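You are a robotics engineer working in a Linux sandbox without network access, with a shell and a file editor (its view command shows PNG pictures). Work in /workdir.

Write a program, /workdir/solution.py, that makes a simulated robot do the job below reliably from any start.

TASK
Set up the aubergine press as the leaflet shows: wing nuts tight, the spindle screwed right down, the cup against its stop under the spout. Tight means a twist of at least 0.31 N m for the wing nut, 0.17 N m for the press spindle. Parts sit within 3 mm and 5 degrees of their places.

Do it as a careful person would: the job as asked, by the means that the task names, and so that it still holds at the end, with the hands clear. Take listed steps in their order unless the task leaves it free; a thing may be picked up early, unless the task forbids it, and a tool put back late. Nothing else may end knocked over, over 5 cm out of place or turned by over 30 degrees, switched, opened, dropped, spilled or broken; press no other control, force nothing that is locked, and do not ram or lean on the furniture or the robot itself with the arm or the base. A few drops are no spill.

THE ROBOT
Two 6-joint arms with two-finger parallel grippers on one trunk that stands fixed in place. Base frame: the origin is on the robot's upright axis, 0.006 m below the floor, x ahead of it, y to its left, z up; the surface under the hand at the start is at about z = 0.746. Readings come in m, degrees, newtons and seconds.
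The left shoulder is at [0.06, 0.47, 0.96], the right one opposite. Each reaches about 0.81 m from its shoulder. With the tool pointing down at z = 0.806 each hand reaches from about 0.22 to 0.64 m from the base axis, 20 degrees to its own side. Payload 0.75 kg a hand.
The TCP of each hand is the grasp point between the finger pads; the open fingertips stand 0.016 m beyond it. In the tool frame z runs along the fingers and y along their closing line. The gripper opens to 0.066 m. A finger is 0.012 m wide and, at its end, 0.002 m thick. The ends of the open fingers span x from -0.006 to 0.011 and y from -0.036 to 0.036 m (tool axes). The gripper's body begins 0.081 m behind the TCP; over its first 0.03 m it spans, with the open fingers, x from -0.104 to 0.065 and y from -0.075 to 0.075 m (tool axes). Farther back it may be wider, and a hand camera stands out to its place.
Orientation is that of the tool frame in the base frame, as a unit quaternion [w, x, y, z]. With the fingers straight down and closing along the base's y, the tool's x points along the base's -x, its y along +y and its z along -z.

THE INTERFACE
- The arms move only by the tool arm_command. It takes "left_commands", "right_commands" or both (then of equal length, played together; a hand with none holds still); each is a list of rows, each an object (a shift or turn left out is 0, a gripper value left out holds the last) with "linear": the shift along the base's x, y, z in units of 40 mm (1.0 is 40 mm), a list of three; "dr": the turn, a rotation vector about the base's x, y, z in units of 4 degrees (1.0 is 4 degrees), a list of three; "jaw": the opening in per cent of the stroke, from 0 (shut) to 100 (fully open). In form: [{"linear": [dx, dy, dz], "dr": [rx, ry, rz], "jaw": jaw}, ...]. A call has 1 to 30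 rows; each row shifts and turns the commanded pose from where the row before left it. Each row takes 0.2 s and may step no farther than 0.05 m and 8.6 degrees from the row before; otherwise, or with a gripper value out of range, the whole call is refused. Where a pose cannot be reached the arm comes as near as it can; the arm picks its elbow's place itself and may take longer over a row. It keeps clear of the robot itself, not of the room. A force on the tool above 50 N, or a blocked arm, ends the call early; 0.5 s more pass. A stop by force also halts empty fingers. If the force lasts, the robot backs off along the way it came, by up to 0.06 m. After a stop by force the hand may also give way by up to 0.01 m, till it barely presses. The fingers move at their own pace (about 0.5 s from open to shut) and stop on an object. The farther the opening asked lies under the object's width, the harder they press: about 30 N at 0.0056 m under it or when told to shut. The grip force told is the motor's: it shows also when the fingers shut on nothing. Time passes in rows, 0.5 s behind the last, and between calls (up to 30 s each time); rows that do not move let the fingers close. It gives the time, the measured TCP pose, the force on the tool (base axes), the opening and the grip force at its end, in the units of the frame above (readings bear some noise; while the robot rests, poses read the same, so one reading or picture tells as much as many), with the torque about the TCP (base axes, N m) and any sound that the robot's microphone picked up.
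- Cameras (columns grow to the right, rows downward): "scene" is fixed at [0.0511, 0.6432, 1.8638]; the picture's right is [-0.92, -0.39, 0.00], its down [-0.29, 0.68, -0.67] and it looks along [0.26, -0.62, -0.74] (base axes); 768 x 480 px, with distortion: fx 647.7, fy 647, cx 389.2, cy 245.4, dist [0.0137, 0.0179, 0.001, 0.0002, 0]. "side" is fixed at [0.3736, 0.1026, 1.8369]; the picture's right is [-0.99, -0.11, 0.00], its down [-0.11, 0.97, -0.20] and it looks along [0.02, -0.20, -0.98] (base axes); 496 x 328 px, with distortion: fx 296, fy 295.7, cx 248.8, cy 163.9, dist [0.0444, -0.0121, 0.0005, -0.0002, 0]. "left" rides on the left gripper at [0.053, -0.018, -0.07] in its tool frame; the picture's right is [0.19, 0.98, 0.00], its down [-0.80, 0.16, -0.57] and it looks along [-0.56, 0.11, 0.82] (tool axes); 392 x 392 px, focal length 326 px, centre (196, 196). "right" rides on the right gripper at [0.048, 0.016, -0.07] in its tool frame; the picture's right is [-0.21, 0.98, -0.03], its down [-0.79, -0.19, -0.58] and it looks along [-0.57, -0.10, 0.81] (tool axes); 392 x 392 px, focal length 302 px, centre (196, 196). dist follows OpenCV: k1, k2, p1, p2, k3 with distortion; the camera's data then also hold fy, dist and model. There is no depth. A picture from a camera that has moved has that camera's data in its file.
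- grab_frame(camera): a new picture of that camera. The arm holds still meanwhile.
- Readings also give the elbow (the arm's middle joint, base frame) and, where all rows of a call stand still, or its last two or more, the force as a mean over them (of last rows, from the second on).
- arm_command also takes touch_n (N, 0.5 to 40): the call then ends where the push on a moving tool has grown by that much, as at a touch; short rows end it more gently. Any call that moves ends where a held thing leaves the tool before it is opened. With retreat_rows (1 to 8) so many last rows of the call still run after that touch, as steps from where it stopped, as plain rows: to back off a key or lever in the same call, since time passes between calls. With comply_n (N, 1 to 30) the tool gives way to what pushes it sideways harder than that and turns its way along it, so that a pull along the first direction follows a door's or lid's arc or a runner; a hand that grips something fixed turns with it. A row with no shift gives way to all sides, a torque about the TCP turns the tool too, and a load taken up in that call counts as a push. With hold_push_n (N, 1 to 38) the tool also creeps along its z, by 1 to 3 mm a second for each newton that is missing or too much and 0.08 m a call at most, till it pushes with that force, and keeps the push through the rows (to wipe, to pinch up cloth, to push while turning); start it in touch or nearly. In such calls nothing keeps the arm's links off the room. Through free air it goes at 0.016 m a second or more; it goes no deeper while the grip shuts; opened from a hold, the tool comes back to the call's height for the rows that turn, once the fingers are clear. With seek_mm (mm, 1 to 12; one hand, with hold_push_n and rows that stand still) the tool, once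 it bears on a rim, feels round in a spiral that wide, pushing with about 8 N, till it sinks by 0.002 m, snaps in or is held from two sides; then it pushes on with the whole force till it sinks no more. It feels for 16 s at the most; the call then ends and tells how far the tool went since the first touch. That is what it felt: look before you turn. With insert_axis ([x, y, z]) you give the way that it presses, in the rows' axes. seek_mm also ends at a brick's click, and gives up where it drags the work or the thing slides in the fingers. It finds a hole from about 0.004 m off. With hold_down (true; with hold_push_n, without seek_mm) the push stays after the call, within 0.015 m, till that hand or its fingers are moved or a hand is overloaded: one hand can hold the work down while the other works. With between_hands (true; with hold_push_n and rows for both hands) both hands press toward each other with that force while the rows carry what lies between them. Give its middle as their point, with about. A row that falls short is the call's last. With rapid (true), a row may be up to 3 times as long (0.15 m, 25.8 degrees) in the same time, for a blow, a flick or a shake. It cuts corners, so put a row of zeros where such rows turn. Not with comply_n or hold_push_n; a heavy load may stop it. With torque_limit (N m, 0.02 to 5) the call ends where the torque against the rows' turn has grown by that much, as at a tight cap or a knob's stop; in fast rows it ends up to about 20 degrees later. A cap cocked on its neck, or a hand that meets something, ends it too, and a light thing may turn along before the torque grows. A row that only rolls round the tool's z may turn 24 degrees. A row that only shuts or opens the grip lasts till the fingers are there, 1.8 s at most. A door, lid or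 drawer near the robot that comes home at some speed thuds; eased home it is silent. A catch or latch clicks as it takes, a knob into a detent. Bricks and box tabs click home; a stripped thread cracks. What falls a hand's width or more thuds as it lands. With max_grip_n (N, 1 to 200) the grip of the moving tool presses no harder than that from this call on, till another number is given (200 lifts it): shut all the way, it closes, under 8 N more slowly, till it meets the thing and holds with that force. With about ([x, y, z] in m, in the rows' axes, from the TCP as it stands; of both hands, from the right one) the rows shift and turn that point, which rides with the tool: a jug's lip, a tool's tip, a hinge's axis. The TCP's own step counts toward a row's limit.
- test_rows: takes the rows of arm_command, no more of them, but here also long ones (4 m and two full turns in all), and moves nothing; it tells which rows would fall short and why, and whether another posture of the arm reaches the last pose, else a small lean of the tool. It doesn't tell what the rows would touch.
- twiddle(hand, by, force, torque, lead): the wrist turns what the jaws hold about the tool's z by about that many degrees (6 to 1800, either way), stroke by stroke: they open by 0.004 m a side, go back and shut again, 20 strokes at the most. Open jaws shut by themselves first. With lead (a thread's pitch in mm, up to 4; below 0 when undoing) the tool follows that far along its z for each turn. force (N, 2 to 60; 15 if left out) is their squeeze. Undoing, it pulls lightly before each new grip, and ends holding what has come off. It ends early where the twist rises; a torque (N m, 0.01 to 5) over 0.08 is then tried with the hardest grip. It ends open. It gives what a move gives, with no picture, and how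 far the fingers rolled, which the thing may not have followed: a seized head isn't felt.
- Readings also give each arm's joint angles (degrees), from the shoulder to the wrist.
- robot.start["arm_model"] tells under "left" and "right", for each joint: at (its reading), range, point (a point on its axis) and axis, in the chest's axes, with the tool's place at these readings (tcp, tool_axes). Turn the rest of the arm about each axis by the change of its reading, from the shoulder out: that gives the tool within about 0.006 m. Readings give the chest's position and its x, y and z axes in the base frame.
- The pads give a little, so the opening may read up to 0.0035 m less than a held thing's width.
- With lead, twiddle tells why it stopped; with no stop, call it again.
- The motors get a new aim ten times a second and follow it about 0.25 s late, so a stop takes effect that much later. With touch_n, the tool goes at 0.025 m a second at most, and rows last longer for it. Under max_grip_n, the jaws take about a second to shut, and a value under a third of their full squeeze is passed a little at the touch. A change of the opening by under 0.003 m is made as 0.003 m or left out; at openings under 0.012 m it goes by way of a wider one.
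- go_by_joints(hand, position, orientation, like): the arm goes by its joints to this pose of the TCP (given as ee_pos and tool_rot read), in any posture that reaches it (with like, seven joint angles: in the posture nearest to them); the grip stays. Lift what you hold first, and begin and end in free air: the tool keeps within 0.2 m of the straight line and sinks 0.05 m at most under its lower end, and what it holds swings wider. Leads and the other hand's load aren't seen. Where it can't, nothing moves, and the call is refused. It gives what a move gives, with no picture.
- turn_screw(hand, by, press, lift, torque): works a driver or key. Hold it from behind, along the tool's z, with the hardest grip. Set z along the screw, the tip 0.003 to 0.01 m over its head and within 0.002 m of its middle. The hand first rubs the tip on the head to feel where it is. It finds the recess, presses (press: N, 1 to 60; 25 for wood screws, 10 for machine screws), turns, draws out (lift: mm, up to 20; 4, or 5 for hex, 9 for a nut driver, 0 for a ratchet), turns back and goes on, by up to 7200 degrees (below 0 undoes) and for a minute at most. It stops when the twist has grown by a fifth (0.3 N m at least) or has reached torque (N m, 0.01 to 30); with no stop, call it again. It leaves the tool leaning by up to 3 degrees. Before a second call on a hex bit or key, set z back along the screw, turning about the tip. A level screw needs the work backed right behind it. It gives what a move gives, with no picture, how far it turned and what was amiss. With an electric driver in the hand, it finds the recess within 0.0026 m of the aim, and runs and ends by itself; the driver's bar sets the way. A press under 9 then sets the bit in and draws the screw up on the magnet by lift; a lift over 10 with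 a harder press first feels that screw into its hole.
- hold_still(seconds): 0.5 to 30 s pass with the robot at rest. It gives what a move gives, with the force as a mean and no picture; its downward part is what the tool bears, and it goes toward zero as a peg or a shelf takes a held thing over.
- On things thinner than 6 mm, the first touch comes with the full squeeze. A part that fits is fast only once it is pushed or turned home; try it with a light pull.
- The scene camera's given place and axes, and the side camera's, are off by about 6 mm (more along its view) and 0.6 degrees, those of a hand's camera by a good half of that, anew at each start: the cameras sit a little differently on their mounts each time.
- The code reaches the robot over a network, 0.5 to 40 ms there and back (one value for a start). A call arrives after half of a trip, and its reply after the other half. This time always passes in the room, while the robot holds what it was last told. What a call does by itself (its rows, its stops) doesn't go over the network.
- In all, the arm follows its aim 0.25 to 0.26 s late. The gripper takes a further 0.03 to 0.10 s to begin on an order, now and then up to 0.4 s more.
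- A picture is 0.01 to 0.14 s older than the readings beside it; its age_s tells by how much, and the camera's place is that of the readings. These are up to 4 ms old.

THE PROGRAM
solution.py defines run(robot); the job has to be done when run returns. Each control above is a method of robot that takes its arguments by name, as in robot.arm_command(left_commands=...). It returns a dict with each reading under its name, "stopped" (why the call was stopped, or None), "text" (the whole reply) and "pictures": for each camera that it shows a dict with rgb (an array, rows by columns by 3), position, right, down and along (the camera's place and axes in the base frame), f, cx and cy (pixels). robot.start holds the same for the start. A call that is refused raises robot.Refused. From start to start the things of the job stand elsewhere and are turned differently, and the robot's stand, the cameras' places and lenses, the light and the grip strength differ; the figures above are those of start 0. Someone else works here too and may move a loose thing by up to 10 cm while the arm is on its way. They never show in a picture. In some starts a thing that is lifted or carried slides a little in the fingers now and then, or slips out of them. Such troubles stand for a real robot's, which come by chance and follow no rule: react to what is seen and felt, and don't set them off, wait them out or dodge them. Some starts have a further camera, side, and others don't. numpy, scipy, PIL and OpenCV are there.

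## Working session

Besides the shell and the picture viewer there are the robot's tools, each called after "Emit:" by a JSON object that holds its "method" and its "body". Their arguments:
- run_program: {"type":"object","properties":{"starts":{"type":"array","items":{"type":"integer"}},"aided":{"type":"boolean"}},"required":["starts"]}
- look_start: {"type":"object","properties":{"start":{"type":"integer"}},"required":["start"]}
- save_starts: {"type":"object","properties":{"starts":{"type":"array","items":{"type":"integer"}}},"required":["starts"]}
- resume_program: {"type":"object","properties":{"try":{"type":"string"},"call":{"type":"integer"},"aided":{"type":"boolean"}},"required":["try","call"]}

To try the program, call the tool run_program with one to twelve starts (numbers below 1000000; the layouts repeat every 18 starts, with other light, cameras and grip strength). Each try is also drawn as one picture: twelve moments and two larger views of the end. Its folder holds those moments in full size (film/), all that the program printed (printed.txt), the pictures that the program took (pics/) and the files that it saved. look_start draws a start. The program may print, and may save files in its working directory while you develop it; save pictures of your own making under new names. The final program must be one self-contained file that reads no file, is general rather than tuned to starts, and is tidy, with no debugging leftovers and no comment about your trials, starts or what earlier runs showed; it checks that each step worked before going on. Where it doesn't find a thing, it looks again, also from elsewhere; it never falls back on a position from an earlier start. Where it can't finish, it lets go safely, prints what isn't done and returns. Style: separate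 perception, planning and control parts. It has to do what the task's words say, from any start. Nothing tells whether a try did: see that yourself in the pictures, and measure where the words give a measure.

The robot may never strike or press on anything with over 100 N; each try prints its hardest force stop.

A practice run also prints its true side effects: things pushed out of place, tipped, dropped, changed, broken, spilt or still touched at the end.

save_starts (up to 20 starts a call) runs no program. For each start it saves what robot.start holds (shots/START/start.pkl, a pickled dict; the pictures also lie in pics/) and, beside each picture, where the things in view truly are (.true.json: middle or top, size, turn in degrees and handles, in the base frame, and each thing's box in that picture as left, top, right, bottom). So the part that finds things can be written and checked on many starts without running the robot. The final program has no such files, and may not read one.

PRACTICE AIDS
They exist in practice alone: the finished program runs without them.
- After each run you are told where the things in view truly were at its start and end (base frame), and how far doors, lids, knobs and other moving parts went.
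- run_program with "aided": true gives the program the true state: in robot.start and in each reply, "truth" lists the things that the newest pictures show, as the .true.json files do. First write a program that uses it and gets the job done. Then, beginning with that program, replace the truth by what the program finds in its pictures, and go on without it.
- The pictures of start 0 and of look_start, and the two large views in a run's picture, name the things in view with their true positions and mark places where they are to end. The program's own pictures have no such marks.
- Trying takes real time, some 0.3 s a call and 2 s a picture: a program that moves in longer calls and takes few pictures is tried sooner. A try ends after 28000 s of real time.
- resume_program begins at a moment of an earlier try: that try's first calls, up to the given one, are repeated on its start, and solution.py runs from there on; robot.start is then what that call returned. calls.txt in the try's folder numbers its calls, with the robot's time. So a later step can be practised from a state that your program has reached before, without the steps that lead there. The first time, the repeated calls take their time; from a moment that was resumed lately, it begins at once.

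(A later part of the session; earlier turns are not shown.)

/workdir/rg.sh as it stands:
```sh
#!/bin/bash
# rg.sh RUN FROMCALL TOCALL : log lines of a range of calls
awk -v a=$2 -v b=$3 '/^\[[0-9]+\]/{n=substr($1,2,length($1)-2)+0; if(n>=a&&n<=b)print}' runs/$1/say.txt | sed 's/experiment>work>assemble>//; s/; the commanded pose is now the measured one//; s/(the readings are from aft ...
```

```bash
cd /workdir; ./rg.sh 023_start28 1126 1300 | grep -v "fit#" | cut -c1-130
```

```text
[1128] ===== second nut 0
[1128] STANCE right [39. 36.49] 36
[1131] STROKE False 215 [574.58 -89.54 914.33] 54 [0.575, -0.09, 0.924] yaw -126.0 tilt 0 z [0.913, 0.935]
[1135] sweep 194 drag 1.0 [16. 13.3] yaw -133.0 11
[1136] sweep 184 drag 1.0 [15.1 13.57] yaw -140.0 23
[1137] sweep 162 drag 1.8 [16.23 14.06] yaw -158.0 9
[1138] sweep 152 drag 1.6 [16.2 14.2] yaw -167.0 4
[1139] sweep 128 drag 2.3 [16.59 13.24] yaw 170.0 15
[1140] sweep 115 drag 2.1 [15.7 11.58] yaw 159.0 15
[1141] sweep 109 drag 2.6 [12. 10.88] yaw 157.0 18
[1142] sweep 105 drag 3.6 [10.87 10.85] yaw 156.0 8
[1146] STROKE True 134 [575.08 -89.61 913.71] 156 [0.575, -0.09, 0.924] yaw 156.0 tilt 0 z [0.913, 0.934]
[1152] set 116: [117.51 17.03 12.03]
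[1153] press 4 N: 111 r 18.8 z 12.5 yaw 156.0 [ 0. 0. -0.] [ 0.13 -0.03 -0.21 0.14 -0.03 0.07]
[1154] press 8 N: 110 r 18.8 z 12.7 yaw 156.0 [12. -2. -3.] [ 0.69 -0.12 -0.25 0.85 -0.72 -0.46]
[1155] press 12 N: 106 r 18.0 z 13.4 yaw 153.0 [1. 7. 2.] [ 1.25 -0.23 -0.37 0.69 -0.88 -0.24]
[1156] press 16 N: 104 r 17.9 z 13.9 yaw 152.0 [16. 1. -2.] [ 1.79 -0.22 -0.66 0.55 -1.44 0.06]
[1157] press 21 N: 100 r 17.9 z 15.0 yaw 148.0 [17. 2. 1.] [ 2.27 -0.31 -0.76 0.46 -1.75 0.43]
[1158] press 26 N: 81 r 48.7 z 26.9 yaw 143.0 [ 8. -3. -4.] [ 0.06 -0.25 -0.4 0.59 -0.19 -0.34]
[1162] STROKE False 124 [575.27 -89.56 913.94] 143 [0.575, -0.09, 0.924] yaw 143.0 tilt 0 z [0.913, 0.934]
[1166] sweep 107 drag 1.0 [17.09 13.68] yaw 143.0 8
[1167] sweep 95 drag 1.0 [11.72 10.46] yaw 143.0 9
[1171] STROKE True 124 [575.04 -89.48 913.68] 143 [0.575, -0.09, 0.924] yaw 143.0 tilt 0 z [0.913, 0.934]
[1177] set 106: [113.22 16.94 10.37]
[1178] press 4 N: 110 r 16.8 z 11.1 yaw 143.0 [-1. 1. -2.] [ 0.08 -0.07 -0.1 0.42 -0.23 -0.55]
[1179] press 8 N: 102 r 19.9 z 12.7 yaw 143.0 [ 3. -2. -2.] [-0.01 -0.11 -0.25 0.22 -0.43 -0.04]
[1180] press 12 N: 99 r 18.4 z 13.9 yaw 143.0 [5. 2. 0.] [ 0.71 -0.17 -0.48 0.13 -1.04 0.07]
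[1181] press 16 N: 97 r 16.0 z 14.5 yaw 143.0 [10. 4. 2.] [ 1.05 -0.28 -0.61 0.08 -1.72 0.48]
[1182] press 21 N: 94 r 13.5 z 15.3 yaw 142.0 [15. 2. 1.] [ 1.22 -0.33 -0.82 0.62 -2.14 -0.12]
[1186] STROKE False 124 [575.36 -89.65 913.77] 142 [0.575, -0.09, 0.924] yaw 142.0 tilt 0 z [0.913, 0.934]
[1190] sweep 105 drag 1.0 [15.96 14.01] yaw 142.0 7
[1191] sweep 95 drag 1.1 [12.41 11.02] yaw 142.0 11
[1192] sweep 62 drag 1.8 [ 5.65 11.72] yaw 142.0 9
[1196] STROKE True 124 [575.17 -89.23 913.67] 142 [0.575, -0.09, 0.924] yaw 142.0 tilt 0 z [0.913, 0.934]
[1204] set 106: [109.27 17.83 12.45]
[1205] press 4 N: 108 r 17.8 z 12.6 yaw 142.0 [-1. 0. -2.] [ 0.09 -0.07 -0.13 0.46 -0.34 -0.46]
[1206] press 8 N: 101 r 17.9 z 15.2 yaw 142.0 [10. 0. -4.] [ 0.32 -0.15 0.02 -0.22 -0.73 0.2 ]
[1207] press 12 N: 99 r 16.6 z 16.3 yaw 142.0 [12. 0. -0.] [ 0.62 -0.13 -0.53 0.45 -1.04 -0.33]
[1208] press 16 N: 85 r 14.7 z 21.3 yaw 142.0 [13. 2. -3.] [ 0.83 -0.16 -0.49 0.39 -0.9 -0.2 ]
[1212] STROKE False 123 [575.19 -89.37 913.71] 142 [0.575, -0.09, 0.924] yaw 142.0 tilt 0 z [0.913, 0.934]
[1216] sweep 100 drag 1.0 [16.08 15.02] yaw 142.0 5
[1217] sweep 94 drag 1.0 [10.38 10.26] yaw 142.0 11
[1221] STROKE True 124 [575.22 -89.34 913.49] 142 [0.575, -0.09, 0.924] yaw 142.0 tilt 0 z [0.913, 0.934]
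[1227] set 106: [111.52 18.28 10.79]
[1228] press 4 N: 106 r 17.5 z 11.7 yaw 142.0 [-1. 1. -2.] [ 0.13 -0.15 0.01 0.15 -0.1 -0.18]
[1229] press 8 N: 100 r 17.7 z 13.1 yaw 142.0 [-1. 2. 0.] [ 0.2 -0.09 -0.38 0.58 -0.25 -0.38]
[1230] press 12 N: 98 r 16.0 z 14.0 yaw 142.0 [6. 2. 1.] [ 0.66 -0.17 -0.5 0.35 -1.09 -0.14]
[1231] press 16 N: 94 r 11.6 z 14.9 yaw 142.0 [5. 4. 3.] [ 1.16 -0.33 -0.54 0.08 -1.61 0.38]
[1235] STROKE False 123 [575.35 -89.47 913.59] 141 [0.575, -0.09, 0.924] yaw 142.0 tilt 0 z [0.913, 0.934]
[1239] sweep 102 drag 1.0 [15.59 15.23] yaw 142.0 5
[1240] sweep 94 drag 1.0 [10.21 10.55] yaw 142.0 12
[1244] STROKE True 124 [575.33 -89.27 913.8 ] 142 [0.575, -0.09, 0.924] yaw 142.0 tilt 0 z [0.913, 0.934]
[1249] set 106: [112.33 17.2 10.54]
[1250] press 4 N: 110 r 17.7 z 11.0 yaw 142.0 [-1. 1. -2.] [ 0.07 -0.01 -0.27 0.25 -0.09 -0.46]
[1251] press 8 N: 101 r 18.8 z 12.6 yaw 142.0 [ 3. 1. -2.] [ 0.08 -0.18 -0.2 0.54 -0.31 -0.49]
[1252] press 12 N: 98 r 16.8 z 13.8 yaw 142.0 [3. 3. 2.] [ 0.69 -0.16 -0.53 0.31 -0.95 0.04]
[1253] press 16 N: 96 r 14.3 z 14.6 yaw 142.0 [10. 2. 1.] [ 0.99 -0.28 -0.56 0.34 -1.79 0.15]
[1254] press 21 N: 65 r 9.3 z 20.7 yaw 142.0 [14. 4. -5.] [ 1.31 -0.25 -0.8 0.28 -0.52 0.35]
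[1258] STROKE False 123 [575.18 -89.19 913.75] 142 [0.575, -0.09, 0.924] yaw 142.0 tilt 0 z [0.913, 0.934]
[1263] sweep 100 drag 1.0 [14.48 15.61] yaw 142.0 5
[1264] sweep 94 drag 1.0 [10.67 9.52] yaw 142.0 13
[1268] STROKE True 123 [575.52 -89.22 913.76] 141 [0.575, -0.09, 0.924] yaw 142.0 tilt 0 z [0.913, 0.934]
[1273] set 105: [108.36 17.21 10.16]
[1274] press 4 N: 103 r 17.1 z 11.6 yaw 142.0 [-5. 0. -1.] [ 0.08 -0.04 -0.16 0.07 0.09 -0.18]
[1275] press 8 N: 101 r 17.0 z 12.1 yaw 142.0 [15. -1. -4.] [ 0.3 -0.13 -0.26 0.1 -0.8 0.13]
[1276] press 12 N: 99 r 15.4 z 12.6 yaw 142.0 [10. 1. -1.] [ 0.67 -0.18 -0.54 -0.08 -1.1 0.34]
[1277] press 16 N: 94 r 10.5 z 13.8 yaw 142.0 [12. 3. 1.] [ 1.07 -0.31 -0.56 0.24 -1.59 0.38]
[1281] STROKE False 123 [575.34 -89.21 913.46] 142 [0.575, -0.09, 0.924] yaw 142.0 tilt 0 z [0.913, 0.934]
[1285] sweep 100 drag 1.0 [15.52 13.8 ] yaw 142.0 7
[1286] sweep 93 drag 1.0 [9.48 8.57] yaw 142.0 12
[1290] STROKE True 124 [575.3 -89.36 913.53] 142 [0.575, -0.09, 0.924] yaw 142.0 tilt 0 z [0.913, 0.934]
[1295] set 106: [109.21 17.76 11.38]
[1296] press 4 N: 106 r 18.5 z 12.5 yaw 142.0 [-3. 1. -1.] [ 0.09 0.04 -0.25 -0.05 -0.1 -0.1 ]
[1297] press 8 N: 100 r 19.7 z 13.8 yaw 142.0 [-6. -0. -0.] [ 0.23 -0.16 -0.24 -0.21 -0.44 0.26]
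[1298] press 12 N: 98 r 19.2 z 14.1 yaw 141.0 [14. 1. -2.] [ 0.57 -0.26 -0.34 0.23 -1.37 -0.02]
[1299] press 16 N: 98 r 17.9 z 14.5 yaw 141.0 [15. 2. 0.] [ 0.81 -0.25 -0.69 0.58 -1.72 -0.29]
[1300] press 21 N: 94 r 14.7 z 15.4 yaw 141.0 [22. 1. -0.] [ 1.3 -0.37 -0.71 -0.11 -2.26 0.61]
```

```bash
cd /workdir && wc -l src/*.py && cat src/h_job.py
```

```text
   180 src/a_geom.py
   191 src/b_shapes.py
   279 src/c_calib.py
   233 src/d_vision.py
    82 src/e_scene.py
   394 src/f_plan.py
   220 src/g_control.py
   425 src/h_job.py
   155 src/i_steps.py
    93 src/kin.py
  2252 total


# ======================================================================================
# Skills: looking, taking, setting down, screwing
# ======================================================================================

# Viewpoints high above the table: bearing from the shoulder toward the middle, reach, height, turn, lean, roll.
SURVEY = ((0, 0.28, 1.09, 0, -25, 0), (5, 0.42, 1.12, 25, -10, 15), (8, 0.49, 1.10, 60, 15, 0),
          (20, 0.40, 1.06, -15, 5, -20), (25, 0.29, 1.14, 10, -15, 0), (30, 0.44, 1.06, -35, -15, 0),
          (35, 0.56, 1.10, 20, 40, 20), (42, 0.42, 1.12, 0, 0, -15), (45, 0.58, 1.06, -45, 25, 0),
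          (55, 0.45, 1.06, 15, -15, 10), (58, 0.48, 1.10, -70, 5, -10), (50, 0.58, 1.08, -10, 45, 0))
WING_FORCE = 30  # N; on a wing that is a twist of about 0.5 N m
KNOB_SQUEEZE = 12  # N; the knob's lobes prise the fingers apart at about 0.6 N m


class Skills:
    def __init__(self, robot):
        self.link = Link(robot)
        self.rig = Rig(robot.start)
        self.scene = Scene(self.rig)
        self.planner = Planner(self.rig, self.scene)
        self.arms = {hand: Arm(self.link, self.rig, hand) for hand in SIDE}
        self.origins = {}
        self.fixed_cameras = [name for name in robot.start["pictures"] if name not in SIDE]

    @property
    def plan(self):
        self.planner.note_arms(self.link.joints(), self.link.openings())
        return self.planner

    def view(self, camera):
        return self.rig.view(camera, self.link.picture(camera), self.link.joints(), self.link.openings())

    def move(self, hand, q):
        persist(lambda: self.arms[hand].travel(self.plan.route(hand, q), 0.7 if hand in self.scene.held else 1.0))

    def rest_posture(self, hand):
        return inverse(hand, Pose(shoulder(hand) + [0.24, 0.1 * SIDE[hand], 0.13], tool_axes(20 * DEG * SIDE[hand], 0)))

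    def is_parked(self, hand):
        return np.abs(self.arms[hand].q - self.rest_posture(hand)).max() < 5 * DEG

    def park(self, hand):
        if not self.is_parked(hand):
            self.move(hand, self.rest_posture(hand))

    def survey(self, offset=0.0):
        """Pictures of the whole table from both hands and the fixed cameras."""
        views = [self.view(camera) for camera in self.fixed_cameras]
        for hand, arm in self.arms.items():
            inward = -SIDE[hand] * DEG
            for way, reach, height, turn, lean, roll in SURVEY:
                place = level(shoulder(hand)) + reach * along(way * inward + offset) + height * UP
                axes = tool_axes((way + turn) * inward, lean * DEG, roll * inward)
                arm.travel([arm.q, inverse(hand, Pose(place, axes))])
                views.append(self.view(hand))
            arm.travel([arm.q, self.rest_posture(hand)])
        return views

    def get_ready(self):
        """Calibrates the arms and finds the press and its parts."""
        for hand, arm in self.arms.items():
            arm.travel([arm.q, self.rest_posture(hand)])
            arm.relax()
        views, missing = [], ["table"]
        for offset in (0, 8 * DEG, -8 * DEG):
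            views += self.survey(offset)
            calibrate(self.rig, views)
            missing = self.scene.search_all(views)
            if not missing:
                return
        raise Trouble("not found: " + ", ".join(missing))

    def look(self, hand, points, distance, count=2, screens=(), views=()):
        """Adds pictures of these points by one hand's camera, each from another side."""
        views = list(views)
        for _ in range(count):
            self.move(hand, self.plan.lookout(hand, points, distance, [v.pose.p for v in views], screens))
            views.append(self.view(hand))
        return views

    def refit(self, name, views, spread):
        """Corrects where a thing stands; tells whether all the views show it there."""
        thing = self.scene.things[name]
        fits = [self.scene.fit(name, thing.at(thing.pose.turned(turn * DEG * UP)), views, spread)
                for turn in ((0, 45, 90, 135) if thing.kind == "nut" else (0,))]
        fit = max(filter(None, fits), key=lambda f: f.quality + 0.04 * (f is fits[0]), default=None)
        if fit and fit.weakest > 0.75 * GOOD_FIT[fit.thing.kind]:
            self.scene.things[name] = fit.thing
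            return True
        return False

    def refit_held(self, hand, views, spread):
        fit = EdgeFit(self.rig, self.scene.held[hand], views, spread, self.scene.others(None), hand)
        if fit.quality > 0.9 * GOOD_FIT[fit.thing.kind]:
            self.scene.held[hand] = fit.thing
            return True
        return False

    def find(self, name):
        """Looks for a thing that is not where it was: about that place first, then all over the table."""
        last = self.scene.things[name]
        hand = "left" if last.pose.p[1] > -0.05 else "right"
        self.park(OTHER[hand])
        below = level(last.pose.p) + self.rig.table * UP
        around = np.array([below + 0.08 * along(a * DEG) + 0.02 * UP for a in range(0, 360, 45)])
        views = self.look(hand, around, 0.36, 3, [Thing("zone", Pose(below), solids=[Tube(130, 0, 60)])])
        if not self.scene.search_again(name, views + [self.view(camera) for camera in self.fixed_cameras]):
            self.park(hand)
            if not self.scene.search_again(name, self.survey()):
                raise Trouble(f"the {name} is not to be found")

    def reach(self, name, hand, hold, opening):
        """Takes two close looks at a thing and sets the open fingers about it; tells whether it was at its place."""
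        arm, things = self.arms[hand], self.scene.things
        self.park(OTHER[hand])
        arm.jaws(JAW_STROKE)
        eye = approach(things[name].pose @ hold)[0] @ self.rig.mount(hand).p
        self.move(hand, self.plan.lookout(hand, things[name].surface()[::4], 0.19, [eye]))
        views = [self.view(hand)]
        if not self.refit(name, views, upright_leeway(PARTS[name], 2)):
            return False
        self.move(hand, self.rig.joints(hand, approach(things[name].pose @ hold)[0]))
        views.append(self.view(hand))
        if not any(self.refit(name, chosen, upright_leeway(PARTS[name], 2)) for chosen in (views, views[1:])):
            return False
        _, above, grasp = approach(things[name].pose @ hold)
        arm.jaws(opening)
        arm.slide(above)
        arm.relax()
        arm.settle(above, aside=1.5 * MM, height=4 * MM)
        if not self.scene.has_gone(name, [self.view(hand)], 0.6):
            arm.slide(grasp.shifted(2 * MM * UP), 0.25)
            if arm.tool.p[2] - grasp.p[2] < 12 * MM and arm.settle(grasp, height=1.3 * MM):
                return True
        say("REACH failed", arm.miss(grasp, (0, 0, 0))[:3] / MM)
        arm.relax()
        self.withdraw(hand)
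        return False

    def grasp(self, hand, thing, grip, force):
        """Shuts the fingers; tells whether they stopped at the thing's width."""
        arm = self.arms[hand]
        arm.jaws(0.0, force)
        say("opening %.1f for %.1f" % (arm.opening / MM, grip.width * thing.scale))
        return arm.opening > 1 * MM and -4.5 < arm.opening / MM - grip.width * thing.scale < 3 + 0.1 * grip.width

    def take(self, name, leg):
        """Takes hold of a thing; tells whether that worked."""
        hand, things = leg.hold.hand, self.scene.things
        arm = self.arms[hand]
        things[name] = things[name].at(leg.start)
        if not self.reach(name, hand, leg.hold.tool, opening_for(leg.hold.grip)):
            return False
        if not self.grasp(hand, things[name], leg.hold.grip, HANDLING[PARTS[name]].force):
            arm.jaws(opening_for(leg.hold.grip))
            self.withdraw(hand)
            return False
        held = arm.tool.inverse() @ things[name].pose
        held = held.shifted([0, leg.hold.tool.inverse().p[1] - held.p[1], 0])
        self.origins[hand] = name, things[name].pose
        self.scene.held[hand] = things.pop(name).at(held)
        return True

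    def hoist(self, hand):
        """Lifts the held thing; where it is too heavy for that, draws it nearer first."""
        arm, kind = self.arms[hand], self.scene.held[hand].kind
        for _ in range(3):
            start = arm.tool
            if arm.lift(HANDLING[kind].lift * MM):
                say("load %.1f" % arm.load, tr(kind, arm.tool.p))
                self.refit_held(hand, [self.view(hand)], leeway((1.5, 1, 1.5), (3, 3, 3)))
                return
            say("TOO HEAVY", (arm.tool.p - start.p) / MM, tr(kind, arm.tool.p))
            arm.load /= 2
            arm.slide(start, 0.3)
            arm.slide(self.plan.drag(hand), 0.3)
            self.origins[hand] = self.origins[hand][0], self.origins[hand][1].shifted(level(arm.tool.p - start.p))
            say("dragged", (arm.tool.p - start.p) / MM, tr(kind, arm.tool.p))
        raise Trouble(f"the {kind} can't be lifted")

    def refit_base(self, base, views):
        """Corrects where the press stands, and the part of it that takes the next one."""
        for name in dict.fromkeys(("press", base)):
            self.refit(name, views, leeway((1.5, 1.5, 1), (0, 0, 0.3 * (name in SYMMETRY))))

    def measure(self, hand, base, points):
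        """Sees, with both hands' cameras, where the held thing is against its base."""
        views = self.look(OTHER[hand], points, 0.17 + norm(np.ptp(points, axis=0)) / 2, views=[self.view(hand)])
        self.park(OTHER[hand])
        if base:
            self.refit_base(base, views)
        return any(self.refit_held(hand, views, leeway((2 * wide,) * 3, (3 * wide,) * 3)) for wide in (1, 3))

    def tool_for(self, hand, pose):
        """The tool's pose that brings the held thing to this pose."""
        return pose @ self.scene.held[hand].pose.inverse()

    def withdraw(self, hand):
        away, above, _ = approach(self.arms[hand].tool)
        self.arms[hand].slide(above, 0.3)
        self.arms[hand].slide(away)

    def let_go(self, hand, pose=None):
        """Opens the hand, takes it away, and notes where the thing comes to rest."""
        arm = self.arms[hand]
        held, width = self.scene.held.pop(hand), arm.opening
        self.scene.things[self.origins[hand][0]] = held.at(pose or arm.tool @ held.pose)
        arm.load = 0.0
        arm.relax()
        arm.jaws(width + 8 * MM)
        arm.jaws(width + 21 * MM)
        self.withdraw(hand)

    def insert(self, hand, base, seat, depth):
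        """Lowers the held thing into its seat, a pose in its base's frame, which it enters from this height."""
        arm, things = self.arms[hand], self.scene.things
        for _ in range(4):
            pose = things[base].pose @ seat if base else seat
            hover = (depth + HOVER) * UP + 1.5 * MM * arm.load * unit(level(shoulder(hand) - pose.p))
            self.move(hand, self.rig.joints(hand, self.tool_for(hand, pose).shifted(hover)))
            arm.relax()
            surface = self.scene.held[hand].at(pose.shifted((depth + HOVER / 2) * UP)).surface()
            if not self.measure(hand, base, surface[surface[:, 2] < surface[:, 2].min() + 0.03][::3]):
                continue
            pose = things[base].pose @ seat if base else seat
            goal, point = self.tool_for(hand, pose), self.scene.held[hand].pose.p
            if self.enter(arm, goal, point, depth):
                if not base or self.scene.held[hand].kind not in THREADS or self.engage(hand):
                    return
            arm.relax()
            arm.slide(arm.tool.shifted((depth + HOVER + arm.miss(goal, point)[2]) * UP), 0.3)
        raise Trouble(f"the {self.origins[hand][0]} does not go into its seat")

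    def enter(self, arm, goal, point, depth):
        """Lines a held point up above a rim and lowers it to the goal; tells whether it got there."""
        arm.slide(goal.shifted((depth + 15 * MM) * UP), 0.3)
        arm.relax()
        arm.settle(goal.shifted((depth + 11 * MM) * UP), point, 0.9 * MM, 4 * MM, 0.8 * DEG)
        if depth > 15 * MM:
            if arm.lower(goal.shifted((depth - 9 * MM) * UP), point) > 0:
                say("blocked at the rim")
                return False
            arm.slide(goal.shifted(6 * MM * UP), 0.3)
        kind = self.scene.held[arm.hand].kind
        beyond = (10 if kind in THREADS else 4) * MM
        left = arm.lower(goal.shifted(-beyond * UP), point, gently=kind == "cup") - beyond
        say("left %.1f" % (left / MM), tr(self.scene.held[arm.hand].kind, arm.tool @ point))
        return left < 4 * MM

    def engage(self, hand):
        """Turns the held thing into its thread; tells whether it then withstands a light pull."""
        arm = self.arms[hand]
        start, axis = arm.tool, arm.tool @ self.scene.held[hand].pose.p
        angle = -self.plan.room_to_turn(hand, axis)
        arm.swing(axis, angle, start.turned(angle * UP, axis).shifted(-3 * MM * UP), 0.5)
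        low = arm.tool
        try:
            arm.slide(low.shifted(10 * MM * UP), 0.2)
        except Halted:
            return True
        risen = arm.tool.p[2] - low.p[2]
        say("engage %.0f risen %.1f" % (angle / DEG, risen / MM), tr(self.scene.held[hand].kind, axis), arm.opening)
        arm.relax()
        return risen < 5 * MM

    def centre(self, hand, spot):
        """Slides the held thing, just clear of what it stands on, to this spot."""
        arm, held = self.arms[hand], self.scene.held[hand].pose
        now = arm.tool @ held
        goal = self.tool_for(hand, Pose(level(spot) + (now.p[2] + 1.5 * MM) * UP, rot_z(now.yaw)))
        way = level(goal.p - arm.tool.p)
        if norm(way) > 8 * MM:
            arm.slide(goal.shifted(-4 * MM * unit(way)), 0.15)
        arm.settle(goal, held.p, 0.6 * MM, 1.2 * MM, tries=8)
        say("centred", arm.miss(goal, held.p)[:3] / MM, tr(self.scene.held[hand].kind, arm.tool @ held.p))

    def put_back(self, hand):
        """Sets the held thing down where it was taken or, failing that, on what is below it."""
        arm = self.arms[hand]
        try:
            self.insert(hand, None, self.origins[hand][1], HANDLING[self.scene.held[hand].kind].lift * MM - 20 * MM)
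        except Trouble:
            if arm.opening > 1 * MM:
                arm.lower(arm.tool.shifted((self.rig.table + 0.02 - arm.tool.p[2]) * UP))
        self.let_go(hand)

    def make_safe(self):
        """Frees the hands after a mishap; tells whether a thing has slipped out of one."""
        lost = False
        for hand, arm in self.arms.items():
            if hand in self.scene.held:
                arm.jaws(0.0, HANDLING[self.scene.held[hand].kind].force)
                if arm.opening > 1 * MM:
                    self.put_back(hand)
                else:
                    lost = True
                    self.let_go(hand)
            elif not self.is_parked(hand):
                arm.jaws(arm.opening + 16 * MM)
                self.withdraw(hand)
        return lost

    def note_turn(self, name, turn):
        """Notes that a thing has been turned, and has gone along its thread."""
        thing = self.scene.things[name]
        sunk = THREADS[thing.kind].pitch * thing.scale * MM * turn / (2 * math.pi)
        self.scene.things[name] = thing.at(thing.pose.turned(turn * UP).shifted(sunk * UP))

    def screw_nut(self, name):
        """Pushes a started nut round by its wings, half a turn a stroke, until it is tight."""
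        things, stance = self.scene.things, self.plan.stance(name)
        arm, bears = self.arms[stance.hand], False
        say("STANCE", stance.hand, np.degrees(stance[1:]), "%.0f" % (bearing(things[name].pose.p - shoulder(arm.hand)) / DEG))
        self.park(OTHER[arm.hand])
        arm.jaws(0.0)
        self.move(arm.hand, self.rig.joints(arm.hand, poke_pose(things[name], stance, math.pi).shifted(HOVER * UP)))
        for _ in range(40):
            self.refit(name, [self.view(arm.hand)], leeway((0.6, 0.6, 0.6), (0, 0, 10)))
            nut, angle = things[name], stroke_start(things[name], stance)
            facing, angle = squared(stance, angle) if bears else (stance, angle)
            say("STROKE", bears, "%.0f" % (angle / DEG), nut.pose.p / MM, "%.0f" % (nut.pose.yaw / DEG % 180), tr("nut", nut.pose.p))
            start = poke_pose(nut, facing, angle, PRESS_SPOT if bears else WING_SPOT)
            arm.slide(start.shifted(HOVER * UP), 1.0)
            arm.relax()
            arm.slide(start)
            arm.settle(start, FINGER_END, 1.5 * MM, 2 * MM, 3 * DEG, 4)
            tight = bears and press_home(arm, nut, facing, angle - WING_GAP)
            bears = not bears and sweep(arm, nut, facing)
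            self.note_turn(name, poke_place(nut, facing, arm.tool)[0] - angle + WING_GAP)
            arm.relax()
            if tight:
                return self.withdraw(arm.hand)
            arm.slide(arm.tool.shifted(HOVER * UP), 1.0)
            arm.slide(poke_pose(things[name], stance, math.pi).shifted(HOVER * UP), 1.0)
        raise Trouble(f"the {name} does not get tight")

    def screw_spindle(self, name):
        """Turns a started spindle by its knob, a sixth of a turn a stroke, until it is tight."""
        things, stance = self.scene.things, self.plan.stance(name)
        arm, start = self.arms[stance.hand], knob_pose(things[name], stance, stroke_start(things[name], stance))
        say("STANCE", stance.hand, np.degrees(stance[1:]), "%.0f" % (bearing(things[name].pose.p - shoulder(arm.hand)) / DEG))
        if not self.reach(name, arm.hand, things[name].pose.inverse() @ start, JAW_STROKE):
            raise Trouble(f"the {name} is not on its thread")
        for _ in range(80):
            tight = False
            if self.grasp(arm.hand, things[name], KNOB, KNOB_SQUEEZE):
                before = arm.heading
                tight = wrench(arm, things[name], stance)
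                self.note_turn(name, wrap(arm.heading - before))
                say("stroke %.0f" % (wrap(arm.heading - before) / DEG), things[name].pose.p / MM, "%.0f" % (things[name].pose.yaw / DEG % 60), tr("spindle"))
            arm.relax()
            arm.jaws(JAW_STROKE)
            if tight:
                return self.withdraw(arm.hand)
            self.swing_back(name, stance)
        raise Trouble(f"the {name} does not get tight")

    def swing_back(self, name, stance):
        """Takes the open fingers round the knob to where the next stroke begins, as the hand's camera sees it."""
        arm, things = self.arms[stance.hand], self.scene.things
        angle = stroke_start(things[name], stance)
        for _ in range(3):
            turn = wrap(stance.heading + angle - arm.heading)
            arm.swing(things[name].pose.p, turn, knob_pose(things[name], stance, angle), 1.2)
            views = [self.view(arm.hand)]
            if not self.refit(name, views, leeway((0.7, 0.7, 0.7), (0, 0, 6))):
                self.refit(name, views, leeway((2, 2, 2), (0, 0, 20)))
            planned, angle = angle, stroke_start(things[name], stance)
            if abs(angle - planned) < 6 * DEG:
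                break
        arm.settle(knob_pose(things[name], stance, angle), (0, 0, 0), 1.5 * MM, 2 * MM, 2 * DEG, 6)


def sweep(arm, nut, stance):
    """Pushes a wing round to the far side with the fingers' end; tells whether it stuck on the way."""
    tolerance, step = np.array([1.2 * MM, 1.2 * MM, 1.5 * MM, 3 * DEG, 3 * DEG, 3 * DEG]), 20 * DEG
    angle, drag, stalls = poke_place(nut, stance, arm.tool)[0], 1.0, 0
    for _ in range(24):
        goal = max(angle - step, SWEEP_END)
        force = drag * along(stance.heading + goal - 90 * DEG)
        arm.nudge(poke_pose(nut, stance, goal), FINGER_END, tolerance, force=force)
        before, (angle, out, _) = angle, poke_place(nut, stance, arm.tool)
        say("   sweep %.0f drag %.1f" % (angle / DEG, drag), np.array(poke_place(nut, stance, arm.tool)[1:]), (tr("nut", nut.pose.p) + "]").split("]")[1][:11], "%.0f" % norm(arm.link.reply[arm.hand + "_force"]))
        drag = float(np.clip(drag + 1.5 * (angle - goal) / step, 1, 8))
        stalls = stalls + 1 if before - angle < step / 4 else 0
        if stalls == 3 or abs(out - WING_SPOT[0]) > 4.5:  # the fingers may slide along a wing that has stuck
            return True
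        if angle < SWEEP_END + step / 2:
            break
    return False


def press_home(arm, nut, stance, wing):
    """Pushes ever harder on the wing at this angle; tells whether it bore the whole force far enough out."""
    arm.settle(poke_pose(nut, stance, wing + 5 * DEG, PRESS_SPOT), FINGER_END, 0.8 * MM, 1.2 * MM, 3 * DEG, 6)
    arm.relax()
    way = along(stance.heading + wing - 94 * DEG)
    say("   set %.0f:" % (wing / DEG), np.array(poke_place(nut, stance, arm.tool)) / [DEG, 1, 1])
    for share in (0.12, 0.25, 0.4, 0.55, 0.7, 0.85, 1.0, 1.0):
        try:
            arm.press(share * WING_FORCE * way)
        except Halted:
            return False
        angle, out, height = poke_place(nut, stance, arm.tool)
        say("   press %.0f N: %.0f r %.1f z %.1f" % (share * WING_FORCE, angle / DEG, out, height), (tr("nut", nut.pose.p) + "]").split("]")[1][:11], np.round(arm.link.reply[arm.hand + "_force"] @ rot_z(bearing(-way))), (arm.aim + arm.band(arm.q)[0] - arm.q) / DEG)
        if wing - angle > 35 * DEG or not (14 < out < 22 and 6 < height < 18):
            return False
    return True


def wrench(arm, spindle, stance):
    """Turns the gripped knob to the stroke's end; tells whether it stopped so hard that it prised the fingers apart."""
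    narrowest = arm.opening
    for _ in range(7):
        angle = wrap(arm.heading - stance.heading)
        if angle < 3 * DEG - KNOB_SWING:
            break
        goal = max(angle - 16 * DEG, -KNOB_SWING)
        arm.swing(spindle.pose.p, goal - angle, knob_pose(spindle, stance, goal))
        say("   wrench", self_text(arm), tr("spindle")[20:])
        narrowest = min(narrowest, arm.opening)
        if arm.opening > narrowest + 1.2 * MM and arm.twist > 0.17:
            return True
    return False
```

```bash
cd /workdir && cat src/g_control.py
```

```text
# ======================================================================================
# Control
# ======================================================================================

JOINT_SCATTER = np.array([0.06, 0.12, 0.25, 0.2, 0.2, 0.2]) * DEG
JOINT_GIVE = np.array([0.42, 0.43, 0.15, 0.7, 0.7, 0.0]) * DEG  # for each N m
LONGEST_LEAD = 0.085  # an arm that stays 0.1 m behind its aim counts as blocked
SHOULDER_LIMIT = 4.7 * DEG  # a shoulder that lags by this much is giving all it has
JOINT_PACE = np.array([3.0, 3.0, 4.0, 5.5, 5.0, 7.0]) * DEG


class Link:
    """The line to the robot; keeps the newest readings."""

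    def __init__(self, robot):
        self.robot, self.reply = robot, robot.start

    def call(self, name, **arguments):
        try:
            self.reply = getattr(self.robot, name)(**arguments)
        except self.robot.Refused as refusal:
            raise Trouble(f"the robot refused {name}: {refusal}") from refusal
        return self.reply

    def joints(self):
        return {hand: inverse(hand, read_pose(self.reply, hand)) for hand in SIDE}

    def openings(self):
        return {hand: self.reply[hand + "_opening"] for hand in SIDE}

    def picture(self, camera):
        return self.robot.grab_frame(camera=camera)["pictures"][camera]


class Halted(Trouble):
    """The robot ended a move early."""


class Overloaded(Halted):
    """It did so for the force that it read; near full stretch the joints' friction alone can read as that much."""


def persist(move):
    """Makes a move, and takes it up again after a stop for force."""
    for _ in range(2):
        with suppress(Overloaded):
            return move()
    return move()


class Arm:
    """Moves one soft arm. Each joint rests anywhere within a friction band about its aim, so the
    aim is led ahead to move a joint and set in the middle of the band to keep it still."""

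    def __init__(self, link, rig, hand):
        self.link, self.rig, self.hand = link, rig, hand
        self.bias, self.load = np.zeros(6), 0.0
        self.aim = self.q - self.band(self.q)[0]

    @property
    def q(self):
        return inverse(self.hand, read_pose(self.link.reply, self.hand))

    @property
    def tool(self):
        return self.rig.tool(self.hand, self.q)

    @property
    def opening(self):
        return self.link.reply[self.hand + "_opening"]

    @property
    def heading(self):
        return bearing(self.tool.r[:, 1]) - 90 * DEG

    @property
    def twist(self):
        """The torque about the upright with which the tool is held back from turning clockwise."""
        fingers = self.tool.r[:, 2]  # the joint that rolls them has next to no friction
        return fingers @ self.link.reply[self.hand + "_ft_torque"] / fingers[2]

    def give(self, q, force):
        """How far each joint gives to a force on the fingers' end."""
        return JOINT_GIVE * (force @ jacobian(self.hand, q, FINGER_END)[:3])

    def band(self, q):
        """The middle and the half width of each joint's band, from its aim."""
        elbow, wrist, tool = skeleton(self.hand, q)
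        reach = norm(level(wrist + 0.1 * tool.r[:, 2] - shoulder(self.hand)))
        droop = 0.4 * jacobian(self.hand, q)[3:].T @ np.cross(UP, tool.r[:, 2])
        middle = np.radians([0.0, 2.9 * reach, 0.32, droop[3], droop[4], 0.0])
        half = np.radians([0.16, 0.25 + 1.8 * reach, 0.45, 0.15, 0.2, 0.15])
        sag = self.give(q, -self.load * UP)
        return middle + sag + self.bias, half + 0.4 * abs(sag)

    def relax(self):
        """Sets each aim to where the joint is, so that the arm neither presses nor creeps. Rows only tell changes
        and their errors add up, so the aim is given outright."""
        self.bias = np.zeros(6)
        aim = self.q - self.band(self.q)[0]
        pose = forward(self.hand, aim)
        x, y, z, w = Rotation.from_matrix(pose.r).as_quat()
        with suppress(Trouble):
            self.link.call("go_by_joints", hand=self.hand, position=pose.p.tolist(), orientation=[w, x, y, z],
                           like=self.link.reply[self.hand + "_joint angles"])
            self.aim = aim

    def send(self, aims, rest=1):
        """Plays these aims, one a row unless a step is too long for that."""
        poses = [forward(self.hand, self.aim)]
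        for before, aim in zip([self.aim] + aims, aims):
            step = forward(self.hand, aim).minus(poses[-1])
            pieces = 1 + int(max(norm(step[:3]) / 0.047, norm(step[3:]) / (8 * DEG)))
            poses += [forward(self.hand, q) for q in np.linspace(before, aim, pieces + 1)[1:]]
        steps = [b.minus(a) for a, b in zip(poses, poses[1:])] + [np.zeros(6)] * rest
        rows = [{"linear": (s[:3] / 0.04).tolist(), "dr": (s[3:] / (4 * DEG)).tolist()} for s in steps]
        self.aim = aims[-1]
        for i in range(0, len(rows), 30):
            reply = self.link.call("arm_command", **{self.hand + "_commands": rows[i:i + 30]})
            if reply["stopped"] or "out of reach" in reply["text"]:
                self.aim = self.q if reply["stopped"] else self.aim
                self.relax()
                reason = reply["stopped"] or "out of reach"
                raise (Overloaded if "force" in reason else Halted)(f"the {self.hand} arm was stopped: {reason}")

    def follow(self, path):
        """Takes the joints through these values, one a row."""
        path = np.array([self.q, *path])
        ways = np.clip(np.diff(path, axis=0) / (0.03 * DEG), -1, 1)
        aims = []
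        for q, way in zip(path, [0.7 * ways[0], *ways]):
            middle, half = self.band(q)
            aims.append(q - middle + way * half)
        self.send(aims, rest=2)

    def travel(self, route, pace=1.0):
        """Follows a finely spaced route, easing in and out."""
        route = np.array(route)
        done = np.concatenate([[0], np.cumsum(np.abs(np.diff(route, axis=0) / JOINT_PACE).max(1) + 1e-9)]) / pace
        rows = int(done[-1]) + 3
        speeds = np.minimum(np.minimum(np.arange(1, rows + 1), np.arange(rows, 0, -1)), 3)
        marks = done[-1] * np.cumsum(speeds) / speeds.sum()
        self.follow(np.column_stack([np.interp(marks, done, joint) for joint in route.T]))

    def slide(self, goal, pace=0.5):
        """Moves the tool in a straight line."""
        persist(lambda: self.travel([self.rig.joints(self.hand, p) for p in straight(self.tool, goal, 16)], pace))

    def lift(self, height):
        """Raises a new load, and learns its weight from how far the shoulder lags; tells whether it came up."""
        goal = self.tool.shifted(height * UP)
        for _ in range(4):
            self.slide(goal, 0.3)
            lag, short = self.q[1] - self.rig.joints(self.hand, goal)[1], goal.p[2] - self.tool.p[2]
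            self.load = float(np.clip(self.load + lag / (1.4 * self.give(self.q, -UP)[1]), 0, BASKET_WEIGHT))
            if short < 6 * MM or self.q[1] - self.aim[1] > SHOULDER_LIMIT:
                break
        return short < height / 2

    def swing(self, axis, angle, goal, pace=1.0):
        """Turns the tool about the upright through a point; on the way it makes up what it would miss a goal by."""
        start = self.tool
        poses = straight(start, goal.turned(-angle * UP, axis), 24)
        self.travel([self.rig.joints(self.hand, pose.turned(part * UP, axis))
                     for pose, part in zip(poses, np.linspace(0, angle, 24))], pace)

    def miss(self, goal, point):
        """How far this point of the tool frame, and the tool's turn, are from where the goal has them."""
        return (goal @ Pose(point)).minus(self.tool @ Pose(point))

    def nudge(self, goal, point, tolerance, push=None, force=(0.0, 0.0, 0.0)):
        """One small move toward the goal, with this force, by as few joints as will do. The push turns the
        shoulder's aim on downward. Gives how far each joint ended from where it was expected."""
        q, miss = self.q, self.miss(goal, point) / tolerance
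        effect = jacobian(self.hand, q + self.rig.errors[self.hand][12:], point) / tolerance[:, None]
        steps = [np.linalg.lstsq(effect * chosen, miss, rcond=1e-6)[0] * chosen
                 for chosen in itertools.product((0, 1), repeat=6)]
        may_rise = push is None and self.load < lifting_power(self.hand, self.tool)
        step = min((s for s in steps if may_rise or s[1] >= 0), key=lambda s: ((effect @ s - miss) ** 2).sum()
                   + ((effect * (s != 0) * (JOINT_SCATTER + 0.1 * abs(s))) ** 2).sum() * 0.5)
        middle, half = self.band(q)
        aim = q + step - middle + np.sign(step) * half + self.give(q, np.array(force))
        if push is not None:
            aim[1] = q[1] + step[1] - middle[1] + half[1] + push
        with suppress(Overloaded):
            self.send([aim])
        return self.q - q - step

    def settle(self, goal, point=(0.0, 0.0, 0.0), aside=1 * MM, height=2 * MM, turn=1 * DEG, tries=12):
        """Brings the tool to the goal in free air; tells whether it came near."""
        tolerance = np.array([aside, aside, height, turn, turn, turn])
        for attempt in range(tries + 1):
            miss = self.miss(goal, point) / tolerance
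            worst = max(norm(miss[:2]), abs(miss[2]), norm(miss[3:]))
            if worst < 1 + attempt / tries or attempt == tries:
                return worst < 4
            self.bias = np.clip(self.bias + 0.25 * self.nudge(goal, point, tolerance), -0.7 * DEG, 0.7 * DEG)

    def lower(self, goal, point=(0.0, 0.0, 0.0), gently=False):
        """Goes straight down to the goal, or until something bears the tool; gives the height that is left."""
        tolerance, step = np.array([0.6 * MM, 0.6 * MM, 1.5 * MM, DEG, DEG, DEG]), 3.5 * MM
        push, height = 0.0, -self.miss(goal, point)[2]
        while push < (0.8 if gently else 1.3) * DEG and height > 0:
            self.nudge(goal.shifted((height - step) * UP), point, tolerance, push)
            sunk, height = height + self.miss(goal, point)[2], -self.miss(goal, point)[2]
            push = push + 0.45 * DEG if sunk < 0.9 * MM else max(push - 0.3 * DEG * (sunk > step), 0.0)
        return height

    def press(self, force):
        """Pushes with this force on what the fingers' end touches."""
        q = self.q
        lead = self.give(q, force)
        lead *= min(1.0, LONGEST_LEAD / norm(jacobian(self.hand, q)[:3] @ lead))
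        self.send([q - self.band(q)[0] + lead], rest=2)

    def jaws(self, opening, force=200):
        rows = [{"jaw": float(np.clip(100 * opening / JAW_STROKE, 0, 100))}, {"linear": [0, 0, 0]}]
        self.link.call("arm_command", max_grip_n=force, **{self.hand + "_commands": rows})
```

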